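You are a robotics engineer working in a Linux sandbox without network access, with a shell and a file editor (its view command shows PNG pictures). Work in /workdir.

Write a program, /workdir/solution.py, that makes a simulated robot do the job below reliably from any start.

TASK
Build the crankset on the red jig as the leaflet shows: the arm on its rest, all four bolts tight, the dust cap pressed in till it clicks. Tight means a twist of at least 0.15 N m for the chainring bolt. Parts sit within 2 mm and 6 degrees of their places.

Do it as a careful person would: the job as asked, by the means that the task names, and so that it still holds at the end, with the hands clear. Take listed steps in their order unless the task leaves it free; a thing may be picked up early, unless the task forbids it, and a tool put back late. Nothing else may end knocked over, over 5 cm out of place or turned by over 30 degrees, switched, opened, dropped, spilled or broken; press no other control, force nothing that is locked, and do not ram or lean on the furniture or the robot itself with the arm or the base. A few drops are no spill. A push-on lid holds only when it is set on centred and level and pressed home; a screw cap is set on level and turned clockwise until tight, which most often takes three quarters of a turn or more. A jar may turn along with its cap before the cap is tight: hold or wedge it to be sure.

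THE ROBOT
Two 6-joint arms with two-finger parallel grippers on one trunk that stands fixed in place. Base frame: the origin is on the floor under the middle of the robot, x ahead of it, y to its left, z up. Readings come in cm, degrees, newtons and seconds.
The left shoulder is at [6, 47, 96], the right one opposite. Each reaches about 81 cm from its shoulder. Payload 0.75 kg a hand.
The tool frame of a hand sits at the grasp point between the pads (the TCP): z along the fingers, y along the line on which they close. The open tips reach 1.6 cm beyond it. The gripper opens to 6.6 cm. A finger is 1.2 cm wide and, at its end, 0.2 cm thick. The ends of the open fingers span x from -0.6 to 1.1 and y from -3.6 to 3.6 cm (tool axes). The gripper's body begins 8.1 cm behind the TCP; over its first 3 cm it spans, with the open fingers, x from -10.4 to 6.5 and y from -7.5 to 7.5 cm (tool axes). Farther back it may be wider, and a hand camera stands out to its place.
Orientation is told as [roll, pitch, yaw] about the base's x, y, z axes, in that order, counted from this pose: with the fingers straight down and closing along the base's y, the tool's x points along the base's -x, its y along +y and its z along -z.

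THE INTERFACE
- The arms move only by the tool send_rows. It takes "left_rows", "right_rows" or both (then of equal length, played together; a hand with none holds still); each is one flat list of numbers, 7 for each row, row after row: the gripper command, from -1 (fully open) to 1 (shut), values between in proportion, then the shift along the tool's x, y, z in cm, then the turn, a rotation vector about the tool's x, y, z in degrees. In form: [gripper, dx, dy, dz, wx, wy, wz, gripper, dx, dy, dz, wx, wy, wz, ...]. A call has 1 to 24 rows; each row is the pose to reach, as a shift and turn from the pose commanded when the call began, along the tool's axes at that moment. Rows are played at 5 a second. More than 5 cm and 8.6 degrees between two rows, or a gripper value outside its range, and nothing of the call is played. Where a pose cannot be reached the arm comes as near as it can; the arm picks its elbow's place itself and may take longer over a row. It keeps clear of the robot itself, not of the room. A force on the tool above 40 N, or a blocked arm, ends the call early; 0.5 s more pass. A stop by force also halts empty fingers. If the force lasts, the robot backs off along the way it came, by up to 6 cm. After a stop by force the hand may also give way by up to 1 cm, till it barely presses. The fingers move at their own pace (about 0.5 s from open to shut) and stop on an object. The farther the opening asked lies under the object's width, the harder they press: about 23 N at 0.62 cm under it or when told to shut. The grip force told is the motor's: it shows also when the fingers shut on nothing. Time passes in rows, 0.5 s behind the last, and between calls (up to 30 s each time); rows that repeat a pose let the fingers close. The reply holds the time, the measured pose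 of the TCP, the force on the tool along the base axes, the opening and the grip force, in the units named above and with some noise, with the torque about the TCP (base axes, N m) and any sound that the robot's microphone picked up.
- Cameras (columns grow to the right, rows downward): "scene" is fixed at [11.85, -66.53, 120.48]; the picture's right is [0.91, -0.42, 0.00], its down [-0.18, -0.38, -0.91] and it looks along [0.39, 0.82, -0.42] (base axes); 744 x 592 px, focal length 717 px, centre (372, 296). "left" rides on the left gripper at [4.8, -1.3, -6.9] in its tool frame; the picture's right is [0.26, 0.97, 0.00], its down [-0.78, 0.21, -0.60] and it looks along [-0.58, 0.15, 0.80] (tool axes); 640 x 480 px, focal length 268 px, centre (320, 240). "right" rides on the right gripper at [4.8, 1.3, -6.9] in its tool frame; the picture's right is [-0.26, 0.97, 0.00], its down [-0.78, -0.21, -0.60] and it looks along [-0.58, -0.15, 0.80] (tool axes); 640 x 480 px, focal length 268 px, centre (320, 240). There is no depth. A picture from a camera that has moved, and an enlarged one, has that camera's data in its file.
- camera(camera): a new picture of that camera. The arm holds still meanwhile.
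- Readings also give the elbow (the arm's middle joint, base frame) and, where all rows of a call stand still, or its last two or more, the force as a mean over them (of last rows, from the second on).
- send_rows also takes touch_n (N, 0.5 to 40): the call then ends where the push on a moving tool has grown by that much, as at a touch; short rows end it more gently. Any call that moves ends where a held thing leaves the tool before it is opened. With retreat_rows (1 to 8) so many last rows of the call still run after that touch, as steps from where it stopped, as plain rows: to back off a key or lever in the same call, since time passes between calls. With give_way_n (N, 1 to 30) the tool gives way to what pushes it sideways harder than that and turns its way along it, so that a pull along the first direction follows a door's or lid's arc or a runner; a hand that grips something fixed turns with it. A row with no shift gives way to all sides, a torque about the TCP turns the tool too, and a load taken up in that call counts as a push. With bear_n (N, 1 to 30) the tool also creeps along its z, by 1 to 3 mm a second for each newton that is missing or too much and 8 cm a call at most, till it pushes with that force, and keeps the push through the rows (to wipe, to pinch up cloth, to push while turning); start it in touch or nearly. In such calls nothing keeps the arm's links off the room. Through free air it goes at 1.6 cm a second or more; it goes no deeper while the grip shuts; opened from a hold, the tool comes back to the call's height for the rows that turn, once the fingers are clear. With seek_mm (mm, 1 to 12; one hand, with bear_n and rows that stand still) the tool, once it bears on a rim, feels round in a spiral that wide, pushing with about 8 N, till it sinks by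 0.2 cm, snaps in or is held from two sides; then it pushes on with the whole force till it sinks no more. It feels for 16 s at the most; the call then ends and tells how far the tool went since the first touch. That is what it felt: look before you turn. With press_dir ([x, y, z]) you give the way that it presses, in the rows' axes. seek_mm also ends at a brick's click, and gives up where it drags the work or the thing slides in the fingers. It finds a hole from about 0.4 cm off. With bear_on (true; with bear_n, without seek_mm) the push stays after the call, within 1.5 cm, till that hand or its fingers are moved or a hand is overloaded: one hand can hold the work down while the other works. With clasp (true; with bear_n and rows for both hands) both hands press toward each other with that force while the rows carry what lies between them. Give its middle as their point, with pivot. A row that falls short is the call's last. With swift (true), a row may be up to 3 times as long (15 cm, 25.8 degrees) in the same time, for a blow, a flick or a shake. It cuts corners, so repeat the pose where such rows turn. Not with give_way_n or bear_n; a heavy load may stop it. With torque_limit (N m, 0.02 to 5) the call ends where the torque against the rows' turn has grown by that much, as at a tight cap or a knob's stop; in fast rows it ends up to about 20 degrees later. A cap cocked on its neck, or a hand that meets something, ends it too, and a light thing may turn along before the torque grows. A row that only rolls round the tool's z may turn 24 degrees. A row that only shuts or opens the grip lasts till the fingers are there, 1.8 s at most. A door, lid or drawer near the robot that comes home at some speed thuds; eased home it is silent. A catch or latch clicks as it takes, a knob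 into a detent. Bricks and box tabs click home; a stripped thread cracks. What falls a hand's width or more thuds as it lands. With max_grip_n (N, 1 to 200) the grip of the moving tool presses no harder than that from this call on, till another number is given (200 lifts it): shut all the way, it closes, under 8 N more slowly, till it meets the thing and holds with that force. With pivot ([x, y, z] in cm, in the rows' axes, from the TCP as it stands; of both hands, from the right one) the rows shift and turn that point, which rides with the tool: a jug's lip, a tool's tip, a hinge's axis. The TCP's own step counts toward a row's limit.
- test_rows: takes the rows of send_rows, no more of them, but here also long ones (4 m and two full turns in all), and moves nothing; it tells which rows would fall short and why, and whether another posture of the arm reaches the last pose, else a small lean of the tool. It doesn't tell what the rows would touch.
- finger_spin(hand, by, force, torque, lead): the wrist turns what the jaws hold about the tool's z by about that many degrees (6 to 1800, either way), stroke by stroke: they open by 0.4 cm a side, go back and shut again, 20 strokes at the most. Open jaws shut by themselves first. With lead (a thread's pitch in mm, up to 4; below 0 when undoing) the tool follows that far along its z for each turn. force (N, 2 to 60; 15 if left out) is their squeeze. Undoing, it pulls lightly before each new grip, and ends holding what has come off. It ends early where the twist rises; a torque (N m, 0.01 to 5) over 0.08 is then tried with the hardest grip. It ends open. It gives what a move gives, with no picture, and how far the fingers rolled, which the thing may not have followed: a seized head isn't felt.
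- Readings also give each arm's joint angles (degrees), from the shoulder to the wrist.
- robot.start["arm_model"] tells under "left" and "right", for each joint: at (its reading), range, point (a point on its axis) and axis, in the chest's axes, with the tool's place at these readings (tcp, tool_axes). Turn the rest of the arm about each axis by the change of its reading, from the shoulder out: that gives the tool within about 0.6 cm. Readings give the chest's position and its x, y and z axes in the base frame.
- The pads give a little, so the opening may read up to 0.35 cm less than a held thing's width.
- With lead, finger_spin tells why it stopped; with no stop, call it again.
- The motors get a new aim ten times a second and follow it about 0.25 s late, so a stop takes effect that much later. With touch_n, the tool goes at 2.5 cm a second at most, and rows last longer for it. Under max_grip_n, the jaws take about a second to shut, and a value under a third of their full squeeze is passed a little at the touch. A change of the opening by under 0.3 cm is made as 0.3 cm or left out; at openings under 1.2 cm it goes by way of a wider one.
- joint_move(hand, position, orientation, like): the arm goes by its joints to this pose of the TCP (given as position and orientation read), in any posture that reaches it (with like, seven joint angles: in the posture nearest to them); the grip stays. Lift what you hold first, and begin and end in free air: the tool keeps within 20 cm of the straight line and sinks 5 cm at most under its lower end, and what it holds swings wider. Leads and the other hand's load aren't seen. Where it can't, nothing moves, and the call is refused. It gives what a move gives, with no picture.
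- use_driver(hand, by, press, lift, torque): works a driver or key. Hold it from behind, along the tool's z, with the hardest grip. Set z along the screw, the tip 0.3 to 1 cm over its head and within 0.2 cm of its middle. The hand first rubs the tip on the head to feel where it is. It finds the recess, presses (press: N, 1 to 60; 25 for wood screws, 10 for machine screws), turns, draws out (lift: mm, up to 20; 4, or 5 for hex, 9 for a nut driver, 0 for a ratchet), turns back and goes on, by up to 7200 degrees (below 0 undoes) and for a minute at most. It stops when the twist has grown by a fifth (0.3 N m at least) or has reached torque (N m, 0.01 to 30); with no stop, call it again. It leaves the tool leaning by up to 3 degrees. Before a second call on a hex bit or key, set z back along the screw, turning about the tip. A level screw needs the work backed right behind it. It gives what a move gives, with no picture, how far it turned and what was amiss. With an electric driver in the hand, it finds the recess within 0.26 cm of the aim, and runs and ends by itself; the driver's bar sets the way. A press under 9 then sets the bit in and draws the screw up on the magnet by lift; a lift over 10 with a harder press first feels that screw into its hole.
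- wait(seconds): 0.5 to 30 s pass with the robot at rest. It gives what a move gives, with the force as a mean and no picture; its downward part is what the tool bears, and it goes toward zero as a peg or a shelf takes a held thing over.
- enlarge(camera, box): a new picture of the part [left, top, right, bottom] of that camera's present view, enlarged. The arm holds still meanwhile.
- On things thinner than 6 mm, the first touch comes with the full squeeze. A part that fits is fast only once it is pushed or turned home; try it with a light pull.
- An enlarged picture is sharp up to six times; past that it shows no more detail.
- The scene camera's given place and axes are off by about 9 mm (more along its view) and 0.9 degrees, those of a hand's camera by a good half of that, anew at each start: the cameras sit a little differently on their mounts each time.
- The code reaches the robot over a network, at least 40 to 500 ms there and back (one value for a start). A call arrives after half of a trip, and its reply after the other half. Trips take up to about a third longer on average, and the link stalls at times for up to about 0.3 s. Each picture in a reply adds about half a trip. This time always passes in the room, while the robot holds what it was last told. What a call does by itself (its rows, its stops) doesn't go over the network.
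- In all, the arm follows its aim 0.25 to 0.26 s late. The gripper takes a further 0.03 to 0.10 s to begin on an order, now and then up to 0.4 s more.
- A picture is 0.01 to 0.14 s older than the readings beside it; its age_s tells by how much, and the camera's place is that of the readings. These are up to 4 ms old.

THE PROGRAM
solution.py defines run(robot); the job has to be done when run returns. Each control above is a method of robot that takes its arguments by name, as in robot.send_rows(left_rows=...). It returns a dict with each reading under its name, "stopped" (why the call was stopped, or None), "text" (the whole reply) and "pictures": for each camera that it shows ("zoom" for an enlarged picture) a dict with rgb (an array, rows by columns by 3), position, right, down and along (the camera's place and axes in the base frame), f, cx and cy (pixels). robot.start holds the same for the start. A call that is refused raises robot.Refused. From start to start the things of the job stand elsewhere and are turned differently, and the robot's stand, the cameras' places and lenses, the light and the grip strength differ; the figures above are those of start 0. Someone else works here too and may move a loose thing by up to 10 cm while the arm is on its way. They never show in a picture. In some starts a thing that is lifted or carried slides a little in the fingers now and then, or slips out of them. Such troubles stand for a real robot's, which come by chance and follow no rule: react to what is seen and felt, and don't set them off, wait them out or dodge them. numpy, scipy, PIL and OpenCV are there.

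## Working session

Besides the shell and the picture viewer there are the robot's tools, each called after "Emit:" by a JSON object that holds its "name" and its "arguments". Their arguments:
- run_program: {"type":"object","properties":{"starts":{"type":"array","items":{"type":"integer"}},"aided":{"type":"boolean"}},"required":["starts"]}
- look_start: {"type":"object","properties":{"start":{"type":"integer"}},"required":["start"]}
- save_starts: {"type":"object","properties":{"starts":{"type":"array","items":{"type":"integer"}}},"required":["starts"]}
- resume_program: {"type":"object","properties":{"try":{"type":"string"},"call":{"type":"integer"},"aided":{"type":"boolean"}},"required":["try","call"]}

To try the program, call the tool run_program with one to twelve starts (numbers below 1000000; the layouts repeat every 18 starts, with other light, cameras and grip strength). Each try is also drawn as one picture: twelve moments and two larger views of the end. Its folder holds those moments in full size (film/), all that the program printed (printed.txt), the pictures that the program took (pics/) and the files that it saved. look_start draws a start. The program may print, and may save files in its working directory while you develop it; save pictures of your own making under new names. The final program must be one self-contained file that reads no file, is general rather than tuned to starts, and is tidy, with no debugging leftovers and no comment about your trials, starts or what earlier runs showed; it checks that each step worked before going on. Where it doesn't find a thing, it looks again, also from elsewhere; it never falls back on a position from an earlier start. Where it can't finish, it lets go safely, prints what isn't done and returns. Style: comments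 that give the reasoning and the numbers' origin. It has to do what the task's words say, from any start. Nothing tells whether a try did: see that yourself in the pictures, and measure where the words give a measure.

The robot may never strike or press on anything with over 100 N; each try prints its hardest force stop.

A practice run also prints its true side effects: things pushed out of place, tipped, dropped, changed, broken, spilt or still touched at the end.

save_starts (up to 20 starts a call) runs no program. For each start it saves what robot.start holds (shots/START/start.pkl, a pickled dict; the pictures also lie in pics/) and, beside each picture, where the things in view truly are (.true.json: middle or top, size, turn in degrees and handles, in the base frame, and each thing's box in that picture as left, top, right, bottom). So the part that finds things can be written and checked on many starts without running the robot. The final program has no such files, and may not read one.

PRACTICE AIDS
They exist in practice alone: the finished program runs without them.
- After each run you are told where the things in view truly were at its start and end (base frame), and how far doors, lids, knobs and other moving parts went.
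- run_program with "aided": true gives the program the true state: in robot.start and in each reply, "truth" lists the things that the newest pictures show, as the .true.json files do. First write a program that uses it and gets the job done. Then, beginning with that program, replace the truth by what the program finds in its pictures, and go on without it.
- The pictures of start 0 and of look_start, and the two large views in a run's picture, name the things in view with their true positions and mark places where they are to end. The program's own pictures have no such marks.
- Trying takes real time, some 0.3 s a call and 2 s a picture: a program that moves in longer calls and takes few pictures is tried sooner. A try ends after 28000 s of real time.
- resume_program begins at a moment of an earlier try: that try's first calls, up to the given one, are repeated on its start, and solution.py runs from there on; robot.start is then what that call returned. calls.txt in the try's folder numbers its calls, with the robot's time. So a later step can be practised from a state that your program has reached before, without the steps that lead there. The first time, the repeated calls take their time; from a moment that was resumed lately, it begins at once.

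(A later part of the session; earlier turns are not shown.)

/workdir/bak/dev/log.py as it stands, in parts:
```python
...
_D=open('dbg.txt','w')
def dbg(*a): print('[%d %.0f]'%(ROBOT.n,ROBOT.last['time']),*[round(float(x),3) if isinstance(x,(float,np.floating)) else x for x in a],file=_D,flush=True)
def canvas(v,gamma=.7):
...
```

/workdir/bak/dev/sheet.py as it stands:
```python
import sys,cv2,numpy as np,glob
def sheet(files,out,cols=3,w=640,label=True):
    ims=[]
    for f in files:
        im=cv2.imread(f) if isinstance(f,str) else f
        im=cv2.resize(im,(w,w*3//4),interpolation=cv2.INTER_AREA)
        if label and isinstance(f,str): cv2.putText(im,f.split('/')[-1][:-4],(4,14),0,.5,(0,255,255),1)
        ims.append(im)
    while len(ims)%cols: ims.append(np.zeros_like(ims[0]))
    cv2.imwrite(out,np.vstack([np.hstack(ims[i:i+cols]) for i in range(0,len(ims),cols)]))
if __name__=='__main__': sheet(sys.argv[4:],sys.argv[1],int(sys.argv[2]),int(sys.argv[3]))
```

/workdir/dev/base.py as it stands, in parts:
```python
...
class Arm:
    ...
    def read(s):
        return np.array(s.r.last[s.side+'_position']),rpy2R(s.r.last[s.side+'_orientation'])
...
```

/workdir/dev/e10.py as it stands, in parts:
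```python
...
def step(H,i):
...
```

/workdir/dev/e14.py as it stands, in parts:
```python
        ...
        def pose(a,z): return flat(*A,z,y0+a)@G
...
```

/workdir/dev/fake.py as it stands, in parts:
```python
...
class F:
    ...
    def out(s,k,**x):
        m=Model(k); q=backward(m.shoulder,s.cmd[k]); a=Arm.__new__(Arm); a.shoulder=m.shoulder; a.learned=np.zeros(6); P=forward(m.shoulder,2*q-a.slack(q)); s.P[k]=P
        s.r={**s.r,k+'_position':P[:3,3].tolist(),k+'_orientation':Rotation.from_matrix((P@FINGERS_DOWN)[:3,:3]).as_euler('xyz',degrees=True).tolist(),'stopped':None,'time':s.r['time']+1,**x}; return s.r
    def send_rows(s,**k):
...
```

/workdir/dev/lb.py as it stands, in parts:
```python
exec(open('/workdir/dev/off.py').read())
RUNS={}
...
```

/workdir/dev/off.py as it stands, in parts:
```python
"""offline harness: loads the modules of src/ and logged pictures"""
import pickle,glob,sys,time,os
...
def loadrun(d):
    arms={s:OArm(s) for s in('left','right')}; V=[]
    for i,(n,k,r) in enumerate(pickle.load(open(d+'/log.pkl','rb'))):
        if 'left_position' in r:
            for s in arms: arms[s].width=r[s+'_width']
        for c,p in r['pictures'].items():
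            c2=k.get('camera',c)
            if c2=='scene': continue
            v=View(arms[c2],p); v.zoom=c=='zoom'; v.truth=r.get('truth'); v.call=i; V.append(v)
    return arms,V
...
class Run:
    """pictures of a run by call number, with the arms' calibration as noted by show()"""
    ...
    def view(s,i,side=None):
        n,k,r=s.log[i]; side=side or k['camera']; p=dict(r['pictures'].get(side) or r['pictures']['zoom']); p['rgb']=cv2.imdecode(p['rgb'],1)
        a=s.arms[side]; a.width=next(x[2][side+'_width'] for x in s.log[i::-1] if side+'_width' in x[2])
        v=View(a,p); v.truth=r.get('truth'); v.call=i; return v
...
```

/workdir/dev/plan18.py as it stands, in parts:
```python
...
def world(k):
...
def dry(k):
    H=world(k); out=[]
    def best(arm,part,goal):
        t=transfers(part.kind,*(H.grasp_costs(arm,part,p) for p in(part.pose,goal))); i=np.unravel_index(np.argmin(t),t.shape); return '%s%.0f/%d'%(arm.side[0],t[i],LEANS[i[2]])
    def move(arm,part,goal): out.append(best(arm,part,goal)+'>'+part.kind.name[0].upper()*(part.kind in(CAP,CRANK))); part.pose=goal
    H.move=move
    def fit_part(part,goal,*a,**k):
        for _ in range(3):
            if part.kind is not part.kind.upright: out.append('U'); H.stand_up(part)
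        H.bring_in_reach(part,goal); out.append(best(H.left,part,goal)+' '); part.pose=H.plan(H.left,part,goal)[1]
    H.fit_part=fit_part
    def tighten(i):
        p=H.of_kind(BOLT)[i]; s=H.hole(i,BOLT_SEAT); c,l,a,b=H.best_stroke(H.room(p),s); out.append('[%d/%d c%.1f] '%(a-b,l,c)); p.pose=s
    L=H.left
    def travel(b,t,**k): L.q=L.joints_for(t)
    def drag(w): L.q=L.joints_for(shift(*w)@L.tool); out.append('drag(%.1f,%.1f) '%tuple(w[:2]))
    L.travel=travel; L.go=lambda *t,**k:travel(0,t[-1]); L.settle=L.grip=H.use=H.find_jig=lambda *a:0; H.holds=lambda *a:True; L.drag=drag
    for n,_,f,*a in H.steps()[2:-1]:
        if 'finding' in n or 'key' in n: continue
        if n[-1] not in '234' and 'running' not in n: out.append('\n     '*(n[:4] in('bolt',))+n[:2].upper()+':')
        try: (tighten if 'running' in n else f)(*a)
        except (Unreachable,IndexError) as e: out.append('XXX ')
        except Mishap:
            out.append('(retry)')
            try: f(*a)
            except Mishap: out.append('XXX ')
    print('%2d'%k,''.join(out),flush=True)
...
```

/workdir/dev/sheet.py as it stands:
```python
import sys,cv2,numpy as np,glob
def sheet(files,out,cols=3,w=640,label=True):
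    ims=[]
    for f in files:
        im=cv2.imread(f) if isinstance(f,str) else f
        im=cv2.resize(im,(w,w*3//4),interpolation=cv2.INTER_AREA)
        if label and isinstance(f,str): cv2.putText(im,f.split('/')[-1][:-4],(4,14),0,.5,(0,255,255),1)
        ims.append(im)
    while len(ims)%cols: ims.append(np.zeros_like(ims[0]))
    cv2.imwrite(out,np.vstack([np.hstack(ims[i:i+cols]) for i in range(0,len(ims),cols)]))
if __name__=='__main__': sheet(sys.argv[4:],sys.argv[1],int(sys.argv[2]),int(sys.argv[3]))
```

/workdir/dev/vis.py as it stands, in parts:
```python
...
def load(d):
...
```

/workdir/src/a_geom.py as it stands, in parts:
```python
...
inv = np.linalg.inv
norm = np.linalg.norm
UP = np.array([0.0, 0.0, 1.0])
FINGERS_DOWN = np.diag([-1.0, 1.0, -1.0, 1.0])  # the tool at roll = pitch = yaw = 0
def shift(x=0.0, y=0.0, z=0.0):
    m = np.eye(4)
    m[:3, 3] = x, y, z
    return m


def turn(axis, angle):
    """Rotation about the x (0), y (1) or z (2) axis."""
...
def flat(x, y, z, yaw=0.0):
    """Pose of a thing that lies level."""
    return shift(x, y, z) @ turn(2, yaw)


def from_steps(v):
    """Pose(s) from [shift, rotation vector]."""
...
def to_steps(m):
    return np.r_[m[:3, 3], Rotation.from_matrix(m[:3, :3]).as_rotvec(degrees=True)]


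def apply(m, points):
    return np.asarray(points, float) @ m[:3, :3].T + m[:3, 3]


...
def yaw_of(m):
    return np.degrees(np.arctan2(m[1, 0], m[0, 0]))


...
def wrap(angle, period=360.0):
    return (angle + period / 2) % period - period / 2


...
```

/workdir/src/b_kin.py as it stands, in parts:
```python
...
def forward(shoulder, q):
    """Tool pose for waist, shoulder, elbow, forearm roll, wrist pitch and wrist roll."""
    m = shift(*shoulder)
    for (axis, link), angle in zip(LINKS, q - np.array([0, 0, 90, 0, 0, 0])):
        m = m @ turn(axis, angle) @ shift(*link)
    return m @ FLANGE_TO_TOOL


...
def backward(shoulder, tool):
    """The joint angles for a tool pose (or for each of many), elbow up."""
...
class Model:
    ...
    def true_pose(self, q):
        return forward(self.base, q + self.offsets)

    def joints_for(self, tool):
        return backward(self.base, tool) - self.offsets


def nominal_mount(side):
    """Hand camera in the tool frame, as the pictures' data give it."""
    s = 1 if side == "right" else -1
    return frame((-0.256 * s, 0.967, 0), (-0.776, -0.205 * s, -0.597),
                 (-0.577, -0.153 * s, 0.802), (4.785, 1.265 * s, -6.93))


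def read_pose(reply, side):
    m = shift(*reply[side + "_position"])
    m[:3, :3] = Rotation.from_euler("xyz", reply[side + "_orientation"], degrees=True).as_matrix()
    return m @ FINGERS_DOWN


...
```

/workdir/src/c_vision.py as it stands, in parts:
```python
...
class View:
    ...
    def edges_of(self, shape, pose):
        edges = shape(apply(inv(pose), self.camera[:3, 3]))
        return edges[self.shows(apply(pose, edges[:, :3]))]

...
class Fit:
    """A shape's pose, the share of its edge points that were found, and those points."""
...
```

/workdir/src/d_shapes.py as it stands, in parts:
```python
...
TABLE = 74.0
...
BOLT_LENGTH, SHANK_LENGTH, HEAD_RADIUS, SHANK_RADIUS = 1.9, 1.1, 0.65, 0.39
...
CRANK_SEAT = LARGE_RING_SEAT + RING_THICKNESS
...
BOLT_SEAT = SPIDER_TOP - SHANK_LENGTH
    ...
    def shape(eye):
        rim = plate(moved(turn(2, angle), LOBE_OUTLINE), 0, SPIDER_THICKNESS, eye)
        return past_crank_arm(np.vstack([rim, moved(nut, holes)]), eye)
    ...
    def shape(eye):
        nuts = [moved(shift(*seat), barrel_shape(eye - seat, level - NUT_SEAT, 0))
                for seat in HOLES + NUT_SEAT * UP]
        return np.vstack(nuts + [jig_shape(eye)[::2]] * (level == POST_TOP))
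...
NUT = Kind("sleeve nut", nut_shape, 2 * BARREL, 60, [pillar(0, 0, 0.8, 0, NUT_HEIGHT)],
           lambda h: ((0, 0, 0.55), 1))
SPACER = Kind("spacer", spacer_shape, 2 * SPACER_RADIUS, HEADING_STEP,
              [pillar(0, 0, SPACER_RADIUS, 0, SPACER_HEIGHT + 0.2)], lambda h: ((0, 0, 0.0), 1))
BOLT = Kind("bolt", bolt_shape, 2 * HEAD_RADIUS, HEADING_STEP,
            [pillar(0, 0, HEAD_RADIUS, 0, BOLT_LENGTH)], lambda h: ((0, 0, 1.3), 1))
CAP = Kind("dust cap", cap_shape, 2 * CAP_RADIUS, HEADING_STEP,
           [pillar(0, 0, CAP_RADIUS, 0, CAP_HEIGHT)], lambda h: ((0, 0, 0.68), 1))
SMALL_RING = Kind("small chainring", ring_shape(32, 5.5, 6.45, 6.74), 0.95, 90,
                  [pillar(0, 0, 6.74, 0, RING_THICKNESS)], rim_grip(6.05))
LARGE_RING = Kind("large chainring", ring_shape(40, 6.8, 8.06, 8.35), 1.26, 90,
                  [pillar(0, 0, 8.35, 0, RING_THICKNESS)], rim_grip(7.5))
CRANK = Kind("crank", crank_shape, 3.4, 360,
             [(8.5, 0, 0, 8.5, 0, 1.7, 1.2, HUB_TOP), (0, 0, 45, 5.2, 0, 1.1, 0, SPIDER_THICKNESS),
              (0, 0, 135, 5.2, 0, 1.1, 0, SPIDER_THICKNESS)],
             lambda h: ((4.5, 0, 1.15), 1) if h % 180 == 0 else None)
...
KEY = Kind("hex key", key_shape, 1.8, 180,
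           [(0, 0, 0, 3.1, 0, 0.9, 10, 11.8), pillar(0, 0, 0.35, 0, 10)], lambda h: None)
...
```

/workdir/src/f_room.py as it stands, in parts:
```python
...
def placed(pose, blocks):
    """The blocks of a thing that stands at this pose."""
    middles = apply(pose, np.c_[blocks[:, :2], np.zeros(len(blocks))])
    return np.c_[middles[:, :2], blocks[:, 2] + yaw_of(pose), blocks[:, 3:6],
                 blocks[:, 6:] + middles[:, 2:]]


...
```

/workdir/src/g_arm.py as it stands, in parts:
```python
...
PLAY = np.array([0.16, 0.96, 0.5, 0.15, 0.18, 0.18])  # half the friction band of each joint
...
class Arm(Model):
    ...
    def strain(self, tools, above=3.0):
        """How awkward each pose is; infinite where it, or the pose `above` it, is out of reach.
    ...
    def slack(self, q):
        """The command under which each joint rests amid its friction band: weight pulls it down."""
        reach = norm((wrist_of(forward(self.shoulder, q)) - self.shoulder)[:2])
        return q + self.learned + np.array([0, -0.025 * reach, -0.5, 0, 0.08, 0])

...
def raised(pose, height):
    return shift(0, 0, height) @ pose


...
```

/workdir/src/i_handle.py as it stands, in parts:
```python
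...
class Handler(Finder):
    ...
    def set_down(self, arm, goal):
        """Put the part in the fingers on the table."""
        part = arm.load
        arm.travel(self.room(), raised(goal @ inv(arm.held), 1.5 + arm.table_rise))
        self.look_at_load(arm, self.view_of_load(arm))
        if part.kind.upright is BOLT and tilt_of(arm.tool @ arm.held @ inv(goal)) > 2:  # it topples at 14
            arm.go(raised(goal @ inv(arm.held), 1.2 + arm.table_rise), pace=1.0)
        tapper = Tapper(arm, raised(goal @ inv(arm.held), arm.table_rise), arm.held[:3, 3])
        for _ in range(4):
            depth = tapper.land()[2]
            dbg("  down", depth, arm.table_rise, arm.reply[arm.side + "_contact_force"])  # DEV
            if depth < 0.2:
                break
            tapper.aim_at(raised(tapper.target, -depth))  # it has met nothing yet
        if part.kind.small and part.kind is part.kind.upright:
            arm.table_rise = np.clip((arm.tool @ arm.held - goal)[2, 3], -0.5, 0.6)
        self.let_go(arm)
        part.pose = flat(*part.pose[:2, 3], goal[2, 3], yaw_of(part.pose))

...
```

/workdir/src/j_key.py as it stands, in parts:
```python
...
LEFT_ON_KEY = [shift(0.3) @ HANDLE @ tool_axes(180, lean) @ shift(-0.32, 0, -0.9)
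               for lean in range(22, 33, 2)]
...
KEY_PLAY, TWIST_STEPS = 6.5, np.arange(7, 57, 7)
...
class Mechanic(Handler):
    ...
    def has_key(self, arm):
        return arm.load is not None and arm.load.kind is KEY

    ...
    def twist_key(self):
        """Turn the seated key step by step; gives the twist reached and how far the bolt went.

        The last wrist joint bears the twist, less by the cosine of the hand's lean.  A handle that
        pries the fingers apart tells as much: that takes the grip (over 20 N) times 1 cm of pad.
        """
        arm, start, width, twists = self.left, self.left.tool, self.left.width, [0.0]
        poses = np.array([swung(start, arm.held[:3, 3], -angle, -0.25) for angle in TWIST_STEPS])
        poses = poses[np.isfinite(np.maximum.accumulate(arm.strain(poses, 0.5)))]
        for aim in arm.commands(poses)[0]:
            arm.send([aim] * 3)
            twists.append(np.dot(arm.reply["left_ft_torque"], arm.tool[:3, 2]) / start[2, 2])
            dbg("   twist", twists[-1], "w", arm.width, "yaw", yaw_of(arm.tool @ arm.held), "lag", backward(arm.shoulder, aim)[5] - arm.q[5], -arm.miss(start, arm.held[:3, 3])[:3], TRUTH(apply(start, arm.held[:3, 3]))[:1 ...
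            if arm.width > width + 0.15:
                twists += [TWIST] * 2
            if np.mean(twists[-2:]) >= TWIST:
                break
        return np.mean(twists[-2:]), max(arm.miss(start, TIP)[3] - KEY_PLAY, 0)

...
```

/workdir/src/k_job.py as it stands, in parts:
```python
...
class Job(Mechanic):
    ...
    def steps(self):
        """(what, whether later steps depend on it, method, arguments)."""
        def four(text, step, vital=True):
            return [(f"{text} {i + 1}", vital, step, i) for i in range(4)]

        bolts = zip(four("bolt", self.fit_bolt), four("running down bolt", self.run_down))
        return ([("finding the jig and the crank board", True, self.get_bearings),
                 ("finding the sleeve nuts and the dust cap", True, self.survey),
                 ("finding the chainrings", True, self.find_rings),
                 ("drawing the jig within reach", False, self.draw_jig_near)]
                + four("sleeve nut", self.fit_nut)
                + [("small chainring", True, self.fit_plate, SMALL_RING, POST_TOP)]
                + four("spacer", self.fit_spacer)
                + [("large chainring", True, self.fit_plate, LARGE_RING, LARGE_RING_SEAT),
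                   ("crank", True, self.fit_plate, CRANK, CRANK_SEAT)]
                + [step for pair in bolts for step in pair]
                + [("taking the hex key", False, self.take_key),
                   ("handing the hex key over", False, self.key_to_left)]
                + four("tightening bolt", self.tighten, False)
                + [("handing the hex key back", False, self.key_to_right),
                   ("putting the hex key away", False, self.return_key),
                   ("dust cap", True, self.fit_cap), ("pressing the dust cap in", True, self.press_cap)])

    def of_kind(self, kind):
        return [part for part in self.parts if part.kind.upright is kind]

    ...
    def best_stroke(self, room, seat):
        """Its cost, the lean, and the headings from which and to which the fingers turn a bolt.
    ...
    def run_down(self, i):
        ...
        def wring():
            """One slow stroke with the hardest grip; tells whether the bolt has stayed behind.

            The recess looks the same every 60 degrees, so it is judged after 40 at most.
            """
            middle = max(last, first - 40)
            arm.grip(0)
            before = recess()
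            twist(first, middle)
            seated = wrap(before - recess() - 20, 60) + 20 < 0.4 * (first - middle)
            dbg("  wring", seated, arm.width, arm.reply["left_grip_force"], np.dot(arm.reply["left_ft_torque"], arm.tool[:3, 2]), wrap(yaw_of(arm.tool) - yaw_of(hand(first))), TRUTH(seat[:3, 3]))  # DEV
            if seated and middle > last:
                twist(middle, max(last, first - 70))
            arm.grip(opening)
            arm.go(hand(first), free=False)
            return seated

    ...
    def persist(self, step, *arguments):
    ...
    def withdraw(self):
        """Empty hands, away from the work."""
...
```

```bash
cd /workdir; cat > dev/mock.py <<'E'
"""crash test of the late steps: ideal arms, simple contact, fits that return the guess"""
exec(open('/workdir/dev/off.py').read())
import traceback
KINDS=[f for k in(NUT,SPACER,BOLT,CAP,SMALL_RING,LARGE_RING,CRANK,KEY) for f in k.forms]
d,ck=sys.argv[1],sys.argv[2]
R=Run(d); f=glob.glob(f'/workdir/runs/{d}/ck{ck}_*.pkl')[0]; call=int(f.split('_')[-1][:-4])
pic=dict(R.log[0][2]['pictures']['left']); pic['rgb']=cv2.imdecode(pic['rgb'],1)
class Fake:
    class Refused(Exception): pass
    notes=[]; n=0; t=0
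    def rep(s,**k):
        s.n+=1; r={'stopped':None,'time':s.t,'heard':s.heard,'pictures':{}}
        for a in job.arms:
            m=shift(*-a.bias)@forward(a.shoulder,s.q[a.side])
            r[a.side+'_position']=m[:3,3]; r[a.side+'_orientation']=Rotation.from_matrix((m@FINGERS_DOWN)[:3,:3]).as_euler('xyz',degrees=True)
            r[a.side+'_width']=s.w[a.side]; r[a.side+'_grip_force']=20; r[a.side+'_contact_force']=np.zeros(3); r[a.side+'_ft_torque']=np.array([0,0,-s.tw])
        return r
    def goto(s,a,aim):
        c=backward(a.shoulder,aim); c=c-(a.slack(c)-c); q=np.clip(s.q[a.side],c-PLAY,c+PLAY)
        if a is job.left and job.has_key(a):
            key=a.true_pose(q)@a.held; tip=key[:3,3]; floor=0; s.tw=0
            for b in job.of_kind(BOLT):
                if b.fitted:
                    r=norm((tip-b.pose[:3,3])[:2]); z=TABLE+BOLT_SEAT
                    if r<2: floor=z+(1.52 if r<.12 else 1.9 if r<.9 else 1.1)
                    if r<.3 and tip[2]<z+1.8:
                        s.y0=yaw_of(key) if s.y0 is None else s.y0; s.tw=0.012*max(wrap(s.y0-yaw_of(key))-6,0)
            if floor and tip[2]>floor+.5: s.y0=None
            if tip[2]<floor: q=a.joints_for(raised(a.true_pose(q),floor-tip[2]))
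        s.q[a.side]=q; s.aim[a.side]=aim; s.t+=.2
    def send_rows(s,left_rows=None,right_rows=None,swift=False,**k):
        a=job.left if left_rows else job.right; rows=np.reshape(left_rows or right_rows,(-1,7)); assert len(rows)<=24
        base=s.aim[a.side]; last=np.eye(4)
        for r in rows:
            m=from_steps(r[1:]); st=to_steps(inv(last)@m); last=m
            assert norm(st[:3])<=5*(1+2*swift) and norm(st[3:])<=(24 if norm(st[:5])<1e-4 else 8.6)*(1+2*swift),st
            s.goto(a,base@m); s.w[a.side]=max((1-r[0])*3.3,s.wid)
        s.t+=.5; return s.rep()
    def joint_move(s,hand,position,orientation,like):
        a=getattr(job,hand); s.goto(a,read_pose({'x_position':position,'x_orientation':orientation},'x')); s.t+=2; return s.rep()
    def shot(s,side):
        a=getattr(job,side); c=forward(a.shoulder,s.q[side])@nominal_mount(side); s.n+=1; s.t+=.3
        return {**pic,'position':c[:3,3],'right':c[:3,0],'down':c[:3,1],'along':c[:3,2],'f':a.lens[0],'cx':a.lens[1][0]+.5,'cy':a.lens[1][1]+.5}
    def camera(s,camera): return {'pictures':{camera:s.shot(camera)}}
    def enlarge(s,camera,box):
        p=s.shot(camera); k=640/(box[2]-box[0]); p.update(f=p['f']*k,cx=(p['cx']-box[0])*k,cy=(p['cy']-box[1])*k); return {'pictures':{'zoom':p}}
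ROBOT=Fake()
class Un(pickle.Unpickler):
    def persistent_load(s,p): return KINDS[p[1]] if p[0]=='k' else ROBOT if p[0]=='r' else R.log[call][2] if p[0]=='y' else globals()[p[1]]
job,first=Un(open(f,'rb')).load(); job.key_is_out=False
ROBOT.q={a.side:a.q for a in job.arms}; ROBOT.aim={a.side:a.aim for a in job.arms}; ROBOT.w={a.side:a.width for a in job.arms}; ROBOT.tw=0; ROBOT.heard=''; ROBOT.y0=None; ROBOT.wid=1.7
def find(view,shape,guess,*a,**k):
    n=len(view.edges_of(shape,guess)); tot=len(shape(apply(inv(guess),view.camera[:3,3])))
    high=shape is crown_shape and guess[2,3]>TABLE+BOLT_SEAT+.5
    if shape is crown_shape and not high: dbg('     crown in view',n,'of',tot)
    return Fit(guess,.2 if high else .8,n,[])
def fit(views,shape,pose,*a,**k): return Fit(pose,.8,60,[])
def match(view,kind,guess,radius): return Fit(guess,.8,60,[])
def TRUTH(p): return []
V=len(sys.argv)>3
def dbg(*a):
    if V or a[0].startswith(('MISH','==','     crown')): print('[%d %.0f]'%(ROBOT.n,ROBOT.t),*[round(float(x),2) if isinstance(x,(float,np.floating)) else x for x in a])
for i,(text,vital,*step) in enumerate(job.steps()):
    if i<first or (text.startswith('tight') and not job.of_kind(BOLT)[step[1]].fitted): continue
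    dbg('==',text)
    if text=='dust cap': ROBOT.wid=2.7
    if text.startswith('pressing'): ROBOT.heard='click'; ROBOT.wid=0
    try: job.persist(*step)
    except Mishap as e: print('GIVE UP',e)
job.withdraw(); print('end',ROBOT.n,ROBOT.t)
E
python3 dev/mock.py 034_start9 23 v 2>&1 | head -120
```

```text
[0 0] == taking the hex key
[5 10]   key gripped [ 0.    0.    0.01 -0.  ] 1.7
[6 13] == handing the hex key over
[9 22]   key 0.8 [ 0.  0.  0.  0. -0. -0.]
[11 23]   key 0.8 [ 0.  0.  0.  0. -0. -0.]
[13 26]   passed [ 0.  0.  0.  0.  0. -0.] 1.7
[16 30] == tightening bolt 2
[18 35]   load 0.8 [ 0.  0. -0. -0. -0.  0.]
[19 35]      crown in view 68 of 68
[19 35]   crown 0.8 68
[19 35]   head 0.8 0.01 [0. 0. 0.] phase 21.86
[19 35]   tip 0.8 [ 0.  0. -0. -0. -0.  0.]
[22 40]      tap [ 0.84  0.47 -0.  ] 0.03
[23 41]      tap [-2.3   0.05  0.  ] 0.0
[23 41]   felt 0.0 tilt 0.21
[25 44]      crown in view 68 of 68
[25 44]   crown 0.8 68
[25 44]   head 0.8 0.07 [0. 0. 0.] phase 36.86
[25 44]   tip 0.8 [ 0. -0.  0. -0.  0. -0.]
[27 47]      tap [ 1.26  0.2  -0.  ] 0.06
[28 48]      tap [-2.84  0.45 -0.  ] -0.01
[29 50]      tap [-1.56  0.25  0.  ] -0.0
[30 51]      tap [-1.02  0.16  2.59] -0.0
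[31 52]    twist -0.01 w 1.7 yaw -150.26 lag 0.06 [ 0.01 -0.01 -0.12] []
[32 54]    twist -0.1 w 1.7 yaw -157.25 lag -0.27 [-0.   -0.03  0.26] []
[33 55]    twist -0.18 w 1.7 yaw -164.25 lag -0.27 [-0.   -0.03  0.26] []
[34 56]    twist -0.27 w 1.7 yaw -171.37 lag -0.3 [-0.02 -0.11  0.26] []
[35 57]    twist -0.35 w 1.7 yaw -178.35 lag -0.29 [-0.02 -0.12  0.26] []
[36 58]    twist -0.43 w 1.7 yaw 174.65 lag -0.27 [-0.01 -0.12  0.26] []
[37 59]    twist -0.52 w 1.7 yaw 167.65 lag -0.24 [ 0.01 -0.12  0.26] []
[38 60]    twist -0.6 w 1.7 yaw 160.67 lag -0.17 [ 0.03 -0.11  0.26] []
[40 64]      crown in view 68 of 68
[40 64]    out 0.8 0.2 []
[40 64]   twisted -0.56 49.69
[42 66]   load 0.8 [ 0.  0.  0.  0. -0. -0.]
[43 66]      crown in view 68 of 68
[43 66]   crown 0.8 68
[43 66]   head 0.8 0.01 [0. 0. 0.] phase 23.17
[43 66]   tip 0.8 [ 0.  0.  0.  0. -0. -0.]
[46 71]      tap [0.85 0.48 0.  ] 0.03
[47 72]      tap [-2.31  0.06 -0.  ] 0.0
[47 72]   felt 0.0 tilt 0.21
[49 74]      crown in view 68 of 68
[49 74]   crown 0.8 68
[49 74]   head 0.8 0.07 [0. 0. 0.] phase 38.17
[49 74]   tip 0.8 [-0.  0.  0. -0. -0. -0.]
[51 78]      tap [1.25 0.18 0.  ] 0.06
[52 79]      tap [-2.82  0.48 -0.  ] -0.01
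[53 81]      tap [-1.55  0.26 -0.  ] -0.0
[54 82]      tap [-1.01  0.17  2.6 ] -0.0
[55 83]    twist -0.01 w 1.7 yaw -148.95 lag 0.06 [ 0.01 -0.01 -0.12] []
[56 84]    twist -0.1 w 1.7 yaw -155.94 lag -0.27 [-0.   -0.03  0.26] []
[57 85]    twist -0.18 w 1.7 yaw -162.94 lag -0.27 [-0.   -0.03  0.26] []
[58 87]    twist -0.27 w 1.7 yaw -170.06 lag -0.31 [-0.02 -0.11  0.26] []
[59 88]    twist -0.35 w 1.7 yaw -177.04 lag -0.29 [-0.02 -0.12  0.26] []
[60 89]    twist -0.43 w 1.7 yaw 175.97 lag -0.27 [-0.01 -0.12  0.26] []
[61 90]    twist -0.52 w 1.7 yaw 168.97 lag -0.25 [ 0.   -0.13  0.26] []
[62 91]    twist -0.6 w 1.7 yaw 161.97 lag -0.2 [ 0.03 -0.12  0.26] []
[64 95]      crown in view 68 of 68
[64 95]    out 0.8 0.2 []
[64 95]   twisted -0.56 99.39
[66 97]   load 0.8 [ 0.  0.  0. -0. -0.  0.]
[67 97]      crown in view 68 of 68
[67 97]   crown 0.8 68
[67 97]   head 0.8 0.01 [0. 0. 0.] phase 24.47
[67 97]   tip 0.8 [ 0.  0.  0. -0. -0.  0.]
[70 101]      tap [0.85 0.49 0.  ] 0.03
[71 103]      tap [-2.32  0.06  0.  ] 0.0
[71 103]   felt 0.0 tilt 0.2
[73 105]      crown in view 68 of 68
[73 105]   crown 0.8 68
[73 105]   head 0.8 0.03 [0. 0. 0.] phase 12.47
[73 105]   tip 0.8 [-0.  0.  0. -0. -0. -0.]
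[75 108]      tap [1.26 0.39 0.  ] 0.03
[76 110]      tap [-3.18  0.05 -0.  ] 0.01
[77 111]      tap [-1.75  0.03  0.  ] 0.0
[78 113]      tap [-1.14  0.01  2.36] 0.0
[79 114]    twist -0.01 w 1.7 yaw -174.76 lag -0.29 [-0.02 -0.11  0.24] []
[80 115]    twist -0.1 w 1.7 yaw 178.25 lag -0.28 [-0.01 -0.11  0.24] []
[81 116]    twist -0.18 w 1.7 yaw 171.26 lag -0.25 [ 0.   -0.12  0.24] []
[82 117]    twist -0.27 w 1.7 yaw 164.27 lag -0.21 [ 0.02 -0.11  0.24] []
[83 118]    twist -0.35 w 1.7 yaw 157.33 lag -0.07 [ 0.04 -0.1   0.24] []
[84 119]    twist -0.0 w 1.7 yaw 150.4 lag 0.09 [ 0.09 -0.09  0.24] []
[85 120]    twist -0.0 w 1.7 yaw 143.47 lag 0.23 [ 0.11 -0.07  0.24] []
[86 122]    twist -0.6 w 1.7 yaw 136.43 lag 0.25 [-0.04  0.01 -0.14] []
[88 126]      crown in view 68 of 68
[88 126]    out 0.8 0.2 []
[88 126]   twisted -0.3 148.93
[90 129]   load 0.8 [-0.  0.  0. -0. -0.  0.]
[91 129]      crown in view 68 of 68
[91 129]   crown 0.8 68
[91 129]   head 0.8 0.07 [0. 0. 0.] phase 37.93
[91 129]   tip 0.8 [-0.  0.  0. -0. -0.  0.]
[94 134]      tap [0.6  0.31 0.  ] 0.06
[95 135]      tap [-2.24  0.04 -0.  ] 0.01
[95 135]   felt -0.0 tilt 0.28
[97 138]      crown in view 68 of 68
[97 138]   crown 0.8 68
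[97 138]   head 0.8 0.01 [0. 0. 0.] phase 13.93
[97 138]   tip 0.8 [-0.  0. -0.  0. -0. -0.]
[99 142]      tap [ 1.11 -0.31  3.8 ] -0.07
[100 143]    twist -0.01 w 1.7 yaw 126.9 lag 0.38 [ 0.25 -0.18  0.38] []
[101 144]    twist -0.1 w 1.7 yaw 119.88 lag 0.41 [ 0.24 -0.18  0.38] []
[102 145]    twist -0.18 w 1.7 yaw 112.86 lag 0.42 [ 0.24 -0.17  0.38] []
[103 146]    twist -0.27 w 1.7 yaw 105.85 lag 0.42 [ 0.24 -0.17  0.38] []
[104 147]    twist -0.35 w 1.7 yaw 98.84 lag 0.42 [ 0.24 -0.16  0.38] []
[105 148]    twist -0.43 w 1.7 yaw 91.84 lag 0.41 [ 0.25 -0.15  0.38] []
[106 150]    twist -0.52 w 1.7 yaw 84.83 lag 0.4 [ 0.26 -0.15  0.38] []
[107 151]    twist -0.6 w 1.7 yaw 77.83 lag 0.38 [ 0.27 -0.14  0.38] []
[109 155]      crown in view 68 of 68
[109 155]    out 0.8 0.2 []
[109 155]   twisted -0.56 198.6
[111 160]   load 0.8 [-0.  0.  0. -0.  0. -0.]
[112 160]      crown in view 68 of 68
[112 160]   crown 0.8 68
[112 160]   head 0.8 0.03 [0. 0. 0.] phase 12.26
[112 160]   tip 0.8 [-0.  0.  0. -0.  0. -0.]
[115 164]      tap [0.78 0.38 0.  ] 0.03
[116 165]      tap [-2.25  0.05  0.  ] 0.0
[116 165]   felt 0.0 tilt 0.24
```

```bash
cd /workdir; sed -i 's/np.array(\[0,0,-s.tw\])/np.array([0,0,s.tw])/' dev/mock.py; for r in 9 3 17 4; do python3 dev/mock.py 034_start$r 23 2>&1 | cut -c1-150 | tr '\n' ';' | sed 's/  */ /g' | cut -c1-1500; echo; done; grep -A45 "== 26" runs/034_start9/dbg.txt | cut -c1-170 | head -60
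```

```text
[0 0] == taking the hex key;[6 13] == handing the hex key over;[16 30] == tightening bolt 2;[19 35] crown in view 68 of 68;[25 44] crown in view 68 of 68;[37 61] crown in view 68 of 68;Bolt 2 is tight: the wrist reads 0.31 N m.;[37 61] == tightening bolt 3;[40 65] crown in view 68 of 68;[46 72] crown in view 68 of 68;[55 85] crown in view 68 of 68;Bolt 3 is tight: the wrist reads 0.31 N m.;[55 85] == handing the hex key back;[63 95] == putting the hex key away;[69 108] == dust cap;[82 128] == pressing the dust cap in;end 93 143.50000000000026;

[0 0] == taking the hex key;[6 14] == handing the hex key over;[16 30] == tightening bolt 2;[19 35] crown in view 68 of 68;[25 44] crown in view 68 of 68;[38 63] crown in view 68 of 68;Bolt 2 is tight: the wrist reads 0.39 N m.;[38 63] == tightening bolt 3;[41 67] crown in view 68 of 68;[47 74] crown in view 68 of 68;[56 87] crown in view 68 of 68;Bolt 3 is tight: the wrist reads 0.31 N m.;[56 87] == handing the hex key back;[64 97] == putting the hex key away;[70 110] == dust cap;[97 156] == pressing the dust cap in;end 108 170.9999999999992;

[0 0] == taking the hex key;[6 13] == handing the hex key over;[16 30] == tightening bolt 2;[19 35] crown in view 68 of 68;[25 44] crown in view 68 of 68;[37 62] crown in view 68 of 68;Bolt 2 is tight: the wrist reads 0.31 N m.;[37 62] == tightening bolt 3;[40 65] crown in view 68 of 68;[46 73] crown in view 68 of 68;[58 91] crown in view 68 of 68;Bolt 3 is tight: the wrist reads 0.31 N m.;[58 91] == handing the hex key back;[66 104] == putting the hex key away;[72 117] == dust cap;[85 136] == pressing the dust cap in;end 96 151.8;

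[0 0] == taking the hex key;[6 13] == handing the hex key over;[16 30] == tightening bolt 1;[20 37] crown in view 68 of 68;[26 45] crown in view 68 of 68;[35 58] crown in view 68 of 68;Bolt 1 is tight: the wrist reads 0.31 N m.;[35 58] == tightening bolt 4;[38 63] crown in view 68 of 68;[44 71] crown in view 68 of 68;[53 84] crown in view 68 of 68;Bolt 4 is tight: the wrist reads 0.31 N m.;[53 84] == handing the hex key back;[61 95] == putting the hex key away;[67 108] == dust cap;[80 128] == pressing the dust cap in;end 91 143.50000000000026;

[459 949 42m] == 26 proving the twist with the hex key on bolt 2
[461 953 42m]   load 0.686 [ 0.05 -0.01  0.06 -0.63  0.06 -0.41]
[462 953 42m]   crown 0.691
[462 953 42m]   head 0.647 0.523 [-0.   -0.03  0.12] phase 40.02
[462 953 42m]   tip 0.917 [-0.    0.   -0.    0.11  0.17  0.  ]
[464 956 42m]   crown 0.735
[464 956 42m]   head 0.687 0.486 [ 0.   -0.01  0.  ] phase 43.994
[464 956 42m]   tip 0.958 [-0.    0.   -0.    0.01 -0.    0.  ]
[466 959 42m]      tap [-1.15  0.92  2.19] -0.246
[467 960 42m]      tap [ 0.15 -0.17  0.5 ] -0.024
[467 960 42m]   felt 0.269 tilt 0.662
[468 962 42m]      tap [ 0.1  -0.28  3.83] -0.118
[469 963 42m]    twist 0.027 w 1.7 yaw 160.474 lag 0.164 [ 0.01 -0.   -0.11] [(-50.0, 0, 78.6), (27.0, 0, 78.0)]
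[470 965 42m]    twist -0.018 w 1.7 yaw 156.721 lag 0.675 [ 0.01 -0.01 -0.12] [(-50.0, 0, 78.6), (27.0, 0, 78.0)]
[471 966 43m]    twist 0.043 w 1.7 yaw 153.054 lag 0.856 [-0.    0.   -0.11] [(-53.0, 0, 78.6), (27.0, 0, 78.0)]
[472 967 43m]    twist 0.081 w 1.7 yaw 149.271 lag 1.275 [-0.05  0.03 -0.1 ] [(-57.0, 0, 78.6), (27.0, 0, 78.0)]
[473 969 43m]    twist 0.224 w 1.7 yaw 145.194 lag 1.001 [-0.04  0.02 -0.11] [(-60.0, 1, 78.6), (27.0, 1, 78.0)]
[474 970 43m]    twist 0.208 w 1.73 yaw 141.703 lag 1.817 [ 0.05 -0.04 -0.1 ] [(-63.0, 1, 78.6), (27.0, 1, 78.0)]
[475 971 43m]    twist 0.175 w 1.73 yaw 137.734 lag 1.7 [ 0.04 -0.06 -0.1 ] [(-67.0, 1, 78.6), (27.0, 1, 78.0)]
[476 973 43m]    twist 0.25 w 1.73 yaw 133.608 lag 1.444 [ 0.04 -0.07 -0.11] [(-71.0, 1, 78.6), (27.0, 1, 78.0)]
[477 974 44m]    twist 0.197 w 1.73 yaw 129.863 lag 1.632 [ 0.04 -0.06 -0.11] [(-75.0, 1, 78.6), (27.0, 1, 78.0)]
[478 975 44m]    twist 0.289 w 1.73 yaw 126.246 lag 2.41 [ 0.07 -0.06 -0.09] [(-78.0, 1, 78.6), (27.0, 1, 78.0)]
[480 977 44m]    twist 0.048 w 1.73 yaw 128.098 lag -0.275 [ 0.02 -0.05 -0.14] [(-78.0, 0, 78.6), (27.0, 0, 78.0)]
[481 978 44m]    twist 0.033 w 1.73 yaw 131.042 lag -0.1 [ 0.03 -0.05 -0.09] [(-78.0, 0, 78.6), (27.0, 0, 78.0)]
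[482 980 44m]    twist 0.016 w 1.73 yaw 133.866 lag -0.701 [ 0.03 -0.02 -0.06] [(-78.0, 0, 78.6), (27.0, 0, 78.0)]
[483 982 44m]    out [(-78.0, 0, 78.6), (27.0, 0, 78.0)]
[485 983 45m]   load 0.528 [ 0.04  0.04  0.21 -0.39 -0.03 -0.05]
[485 983 45m]   load 0.554 [ 0.03  0.05  0.27 -0.43  0.01 -0.21]
[486 983 45m]   crown 0.735
[486 983 45m]   head 0.658 0.563 [-0.02 -0.01  0.02] phase 11.879
[486 983 45m]   tip 0.918 [-0.   -0.01  0.    0.27  0.21 -0.  ]
[488 987 45m]   crown 0.838
[488 987 45m]   head 0.748 0.611 [ 0.02 -0.06  0.02] phase 12.151
[488 987 45m]   tip 1.0 [-0.   -0.   -0.   -0.01  0.03  0.  ]
[490 990 45m]      tap [0.37 0.26 2.2 ] -0.264
[491 991 45m]      tap [-1.65  0.43  0.18] 0.131
[491 991 45m]   felt 0.237 tilt 0.241
[492 993 45m]      tap [ 0.12 -0.38  4.46] -0.249
[493 994 45m]    twist -0.039 w 1.73 yaw -171.17 lag 0.243 [ 0.02  0.01 -0.06] [(-78.0, 0, 78.6), (27.0, 0, 78.0)]
[494 996 45m]    twist 0.108 w 1.73 yaw -174.244 lag 1.422 [ 0.03 -0.   -0.06] [(-79.0, 0, 78.6), (26.0, 0, 78.0)]
[495 997 45m]    twist 0.13 w 1.73 yaw -178.242 lag 1.446 [ 0.04 -0.06 -0.06] [(-82.0, 1, 78.6), (26.0, 1, 78.0)]
[496 998 46m]    twist 0.2 w 1.73 yaw 178.309 lag 2.065 [ 0.01 -0.08 -0.05] [(-85.0, 1, 78.6), (26.0, 1, 78.0)]
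[497 1000 46m]    twist 0.244 w 1.73 yaw 174.372 lag 2.245 [-0.01 -0.07 -0.04] [(-89.0, 1, 78.6), (26.0, 1, 78.0)]
[498 1001 46m]    twist 0.239 w 1.73 yaw 170.422 lag 1.911 [-0.02 -0.05 -0.04] [(-93.0, 1, 78.6), (26.0, 1, 78.0)]
[499 1002 46m]    twist 0.345 w 1.73 yaw 166.994 lag 2.839 [ 0.   -0.04 -0.05] [(-96.0, 1, 78.6), (26.0, 1, 78.0)]
[501 1004 46m]    twist 0.105 w 1.73 yaw 168.831 lag 0.406 [-0.03 -0.05 -0.05] [(-96.0, 0, 78.6), (26.0, 0, 78.0)]
```

```bash
cd /workdir; sed -i "s/if 'finding' in n or 'key' in n: continue/if 'finding' in n or 'key' in n or 'tighten' in n: continue/" dev/plan18.py; timeout 250 python3 dev/plan18.py 8 10 4; cat > /tmp/w.py <<'E'
__name__='x'
exec(open('/workdir/dev/plan18.py').read())
H=world(8)
for k,v in H.furniture.items(): print(k,v[0])
for p in H.parts: print(p.kind.name,p.pose[:3,3],round(yaw_of(p.pose)))
E
python3 /tmp/w.py; grep -h "drag\|drawn" runs/034_start4/dbg.txt | cut -c1-160
```

```text
jig [ 63.     5.   -90.    12.6    6.2    0.    74.    75.16]
board [ 57.5 -26.6 -90.   16.   10.    0.   74.   75.7]
rings [ 63.66  41.15 -86.87  18.5   10.     0.    74.    75.7 ]
large chainring [63.2 49.6 76.9] -87
small chainring [64.2 31.3 76.9] -87
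dust cap [48.1  0.1 74. ] 0
sleeve nut [53.4 -6.7 74. ] 41
bolt [ 49.7 -12.5  76. ] -90
bolt [ 53.9 -12.5  76. ] -90
bolt [ 49.7 -16.5  76. ] -90
bolt [ 53.9 -16.5  76. ] -90
sleeve nut [ 44.7 -25.7  74. ] 95
crank [ 62.1  -16.15  76.5 ] -90
spacer [ 53.9 -24.5  76.7] -90
spacer [ 53.9 -28.5  76.7] -90
spacer [ 53.9 -32.5  76.7] -90
sleeve nut [ 69.6 -23.7  74. ] 44
spacer [ 53.9 -36.5  76.7] -90
sleeve nut [ 59.6 -43.6  74. ] -26
[61 100 3m]    drag [-0.29  0.24 -0.01 -0.09] [0. 0. 0. 0. 0. 0.] [20.1, -18.6, -9.3]
[62 101 3m]    drag [-0.56  0.42 -0.   -0.15] [-0.01  0.    0.09  0.01  0.11  0.01] [26.0, -23.1, -12.8]
[63 102 3m]    drag [-0.42  0.33 -0.02 -0.28] [-0.03  0.    0.2   0.04  0.39 -0.  ] [21.9, -20.4, -14.3]
[64 103 3m]    drag [-0.31  0.2  -0.03 -0.18] [-0.04  0.    0.24  0.05  0.65  0.05] [23.8, -21.4, -13.2]
[65 104 3m]    drag [-0.28  0.18 -0.03 -0.09] [-0.06  0.    0.21  0.06  0.91  0.06] [22.3, -20.7, -13.4]
[66 104 3m]    drag [-0.29  0.17 -0.03  0.01] [-0.08  0.    0.2   0.09  1.1   0.05] [25.5, -22.2, -12.9]
[67 105 3m]    drag [-0.38  0.21 -0.03 -0.04] [-0.1   0.    0.22  0.13  1.27  0.  ] [23.4, -21.2, -14.7]
[68 106 3m]    drag [-0.2   0.05 -0.04 -0.17] [-0.12  0.    0.39  0.12  1.28 -0.01] [24.6, -22.4, -12.3]
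[69 107 3m]    drag [-0.26  0.06 -0.04 -0.25] [-0.13  0.    0.45  0.07  1.31  0.05] [25.4, -21.8, -11.1]
[70 108 3m]    drag [-0.19  0.01 -0.05 -0.33] [-0.15  0.    0.48  0.04  1.39  0.1 ] [23.5, -21.8, -13.2]
[71 109 3m]    drag [-0.24  0.05 -0.07 -0.33] [-0.18  0.    0.53  0.05  1.4   0.13] [24.3, -21.6, -11.1]
[72 110 3m]    drag [-0.23  0.02 -0.08 -0.43] [-0.2   0.    0.6   0.05  1.42  0.18] [25.7, -21.0, -11.8]
[77 115 4m]   drawn [-2.38 -2.94  0.    0.    0.   -1.97] [-2.56 -3.33  0.    0.    0.    0.  ]Traceback (most recent call last):
  File "/workdir/dev/plan18.py", line 57, in <module>
    for k in map(int,sys.argv[1:]): t=time.time(); dry(k); print('      %.0fs'%(time.time()-t))
                                                   ~~~^^^
  File "/workdir/dev/plan18.py", line 49, in dry
    try: (tighten if 'running' in n else f)(*a)
         ~~~~~~~~~~~~~~~~~~~~~~~~~~~~~~~~~~^^^^
  File "/workdir/src/k_job.py", line 241, in fit_cap
    self.park(self.right)
    ~~~~~~~~~^^^^^^^^^^^^
  File "/workdir/src/h_survey.py", line 108, in park
    arm.travel(self.room(), home)
    ~~~~~~~~~~^^^^^^^^^^^^^^^^^^^
  File "/workdir/src/g_arm.py", line 201, in travel
    self.go(*corners, *targets, opening=opening)
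    ~~~~~~~^^^^^^^^^^^^^^^^^^^^^^^^^^^^^^^^^^^^^
  File "/workdir/src/g_arm.py", line 175, in go
    self.send(aims)
    ~~~~~~~~~^^^^^^
  File "/workdir/src/g_arm.py", line 121, in send
    self.take(self.robot.send_rows(**{self.side + "_rows": np.ravel(numbers).tolist()},
              ^^^^^^^^^^^^^^^^^^^^
AttributeError: 'Fake' object has no attribute 'send_rows'
```

View /workdir/shots/8/pics/000_scene.png

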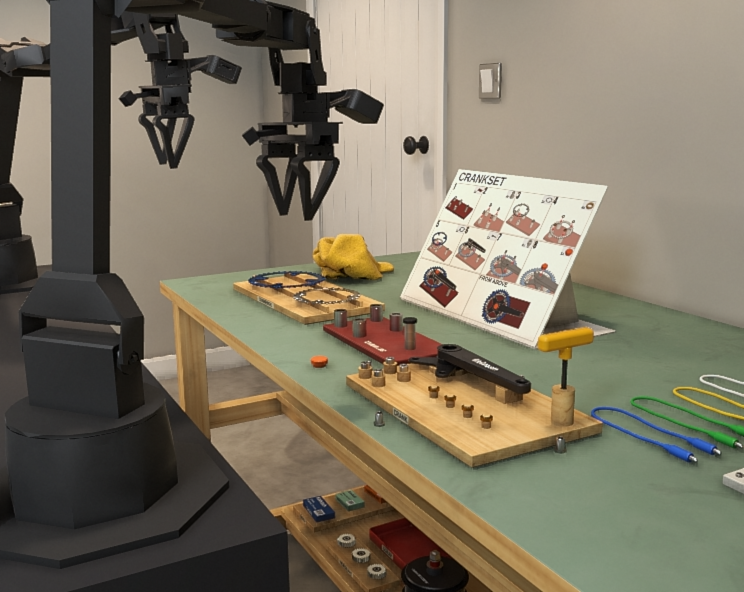

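```bash
cd /workdir; sed -i "s/L.settle=L.grip=H.use=H.find_jig=/L.settle=L.grip=H.use=H.park=H.find_jig=/" dev/plan18.py; timeout 250 python3 dev/plan18.py 8 10 4 6; grep "drawn" runs/*/dbg.txt | cut -c1-160; cat > /tmp/w.py <<'E'
__name__='x'
exec(open('/workdir/dev/plan18.py').read())
H=world(8); L=H.left
for dy in (0,3.5):
  for yaw in (0,10,20):
    o=[]
    for dx in (3,5,7,9,11):
        J=flat(63-dx,11.4+dy,74,-90+yaw); far=J@turn(2,H.hole_angles[0])@shift(5.2,0,BOLT_SEAT)
        c,l,a,b=H.best_stroke(placed(raised(J,CRANK_SEAT),CRANK.blocks),far)
        ks=[]
        for g in LEFT_ON_KEY[::2]:
            worst=0
            for ph in range(0,60,15):
                keys=[far@flat(0,0,BOLT_LENGTH,y+ph) for y in range(0,360,60)]
                t=np.array([[k@turn(2,-a)@g for a in (0,*TWIST_STEPS)] for k in keys]); worst=max(worst,np.maximum.accumulate(L.strain(t,1.0),1)[:,4].min())
            ks.append('%.0f'%worst)
        o.append('%d: c%.1f %d/%d k%s'%(dx,c,a-b,l,','.join(ks)))
    print(dy,yaw,' | '.join(o))
E
python3 /tmp/w.py
```

```text
 8 DR:r1/20>drag(-3.5,2.3) SL:l4/35 r0/10>l3/30 r6/35>C(retry)r4/30>l3/30 r9/40>l3/30 SM:l1/15 SP:r1/20>l5/35 r1/20>l5/30 r1/15>l5/30 r1/15>l5/30 LA:l1/15 CR:l1/10>Cl10/45 
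     BO:r0/10>l6/35 [20/40 c21.1] r1/15>l3/30 [70/35 c4.3] r0/10>l2/30 [50/25 c4.1] r0/10>l1/25 [100/15 c2.4] DU:l2/25 
      43s
10 DR:drag(-3.2,2.8) SL:l1/25 r0/5>l1/10 r1/5>l0/10 r0/5>l0/10 SM:l0/0 SP:r0/5>l2/20 r0/5>l1/15 r0/5>l0/10 r0/5>l0/10 LA:l0/0 CR:r1/0>Cl2/20 
     BO:r0/5>l3/20 [30/20 c8.3] r0/5>l1/15 [100/15 c2.4] r0/5>l1/10 [70/20 c3.3] r0/10>l0/5 [150/0 c1.5] DU:l1/20 
      48s
 4 DR:drag(-3.3,2.6) SL:r0/0>l1/15 r0/5>l0/10 r0/0>l1/10 r3/15>l0/0 SM:l0/0 SP:r0/0>l1/15 r0/5>l0/10 r0/5>l0/10 r0/10>l0/5 LA:l0/0 CR:r2/20>Cl1/15 
     BO:r0/0>l1/15 [50/10 c5.4] r0/5>l0/10 [150/5 c1.9] r0/5>l0/10 [70/0 c2.7] r0/5>l0/10 [150/0 c1.5] DU:l1/20 
      45s
 6 DR:drag(-3.7,2.0) SL:l2/20 r0/0>l0/5 Ur1/0>Ur5/30>r0/0>l0/5 r0/0>l0/5 SM:l0/0 SP:r0/0>l1/15 r0/0>l0/5 r0/0>l0/5 r0/5>l0/0 LA:l0/0 CR:r1/0>Cl1/10 
     BO:r0/0>l1/15 [50/10 c5.5] r0/0>l0/5 [150/5 c1.6] r0/0>l0/5 [70/10 c2.9] r0/0>l0/5 [150/0 c1.5] DU:r0/0>Dl0/5 
      74s
runs/028_start10/dbg.txt:[64 88 3m]   drawn [-2.47 -2.67  0.    0.    0.   -3.6 ] [-2.77 -3.16  0.    0.    0.    0.  ]
runs/028_start6/dbg.txt:[61 94 3m]   drawn [-2.47 -3.04  0.    0.    0.   -0.78] [-2.01 -3.69  0.    0.    0.    0.  ]
runs/029_start42/dbg.txt:[64 83 2m]   drawn [-2.54 -3.21  0.    0.    0.   -0.44] [-2.01 -3.69  0.    0.    0.    0.  ]
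runs/029_start46/dbg.txt:[66 86 2m]   drawn [-2.53 -2.72  0.    0.    0.   -2.98] [-2.77 -3.16  0.    0.    0.    0.  ]
runs/033_start42/dbg.txt:[64 84 2m]   drawn [-2.51 -3.12  0.    0.    0.   -0.58] [-2.01 -3.69  0.    0.    0.    0.  ]
runs/033_start48/dbg.txt:[70 126 3m]   drawn [-2.94 -2.96  0.    0.    0.   -1.02] [-2.93 -3.01  0.    0.    0.   -0.  ]
runs/034_start4/dbg.txt:[77 115 4m]   drawn [-2.38 -2.94  0.    0.    0.   -1.97] [-2.56 -3.33  0.    0.    0.    0.  ]
0 0 3: cinf 20/0 kinf,inf,inf | 5: c21.2 20/40 kinf,inf,inf | 7: c16.9 20/35 kinf,inf,inf | 9: c12.5 20/30 kinf,inf,3 | 11: c8.2 30/20 kinf,2,2
0 10 3: cinf 20/0 kinf,inf,inf | 5: cinf 20/0 kinf,inf,inf | 7: cinf 20/0 kinf,inf,inf | 9: c16.9 20/35 kinf,inf,inf | 11: c11.1 20/20 kinf,3,2
0 20 3: cinf 20/0 kinf,inf,inf | 5: cinf 20/0 kinf,inf,inf | 7: cinf 20/0 kinf,inf,inf | 9: c19.4 20/25 kinf,inf,inf | 11: c14.5 20/25 kinf,3,2
3.5 0 3: c21.0 20/40 kinf,inf,inf | 5: c12.9 20/30 kinf,inf,inf | 7: c10.4 20/25 kinf,inf,3 | 9: c7.8 30/25 kinf,2,1 | 11: c6.1 40/20 k2,1,1
3.5 10 3: cinf 20/0 kinf,inf,inf | 5: c18.5 20/30 kinf,inf,inf | 7: c12.7 20/30 kinf,inf,inf | 9: c10.2 20/25 kinf,3,2 | 11: c6.8 40/20 k2,1,1
3.5 20 3: cinf 20/0 kinf,inf,inf | 5: cinf 20/0 kinf,inf,inf | 7: c18.2 20/30 kinf,inf,2 | 9: c11.0 20/20 kinf,2,1 | 11: c7.9 30/20 k2,1,1
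```

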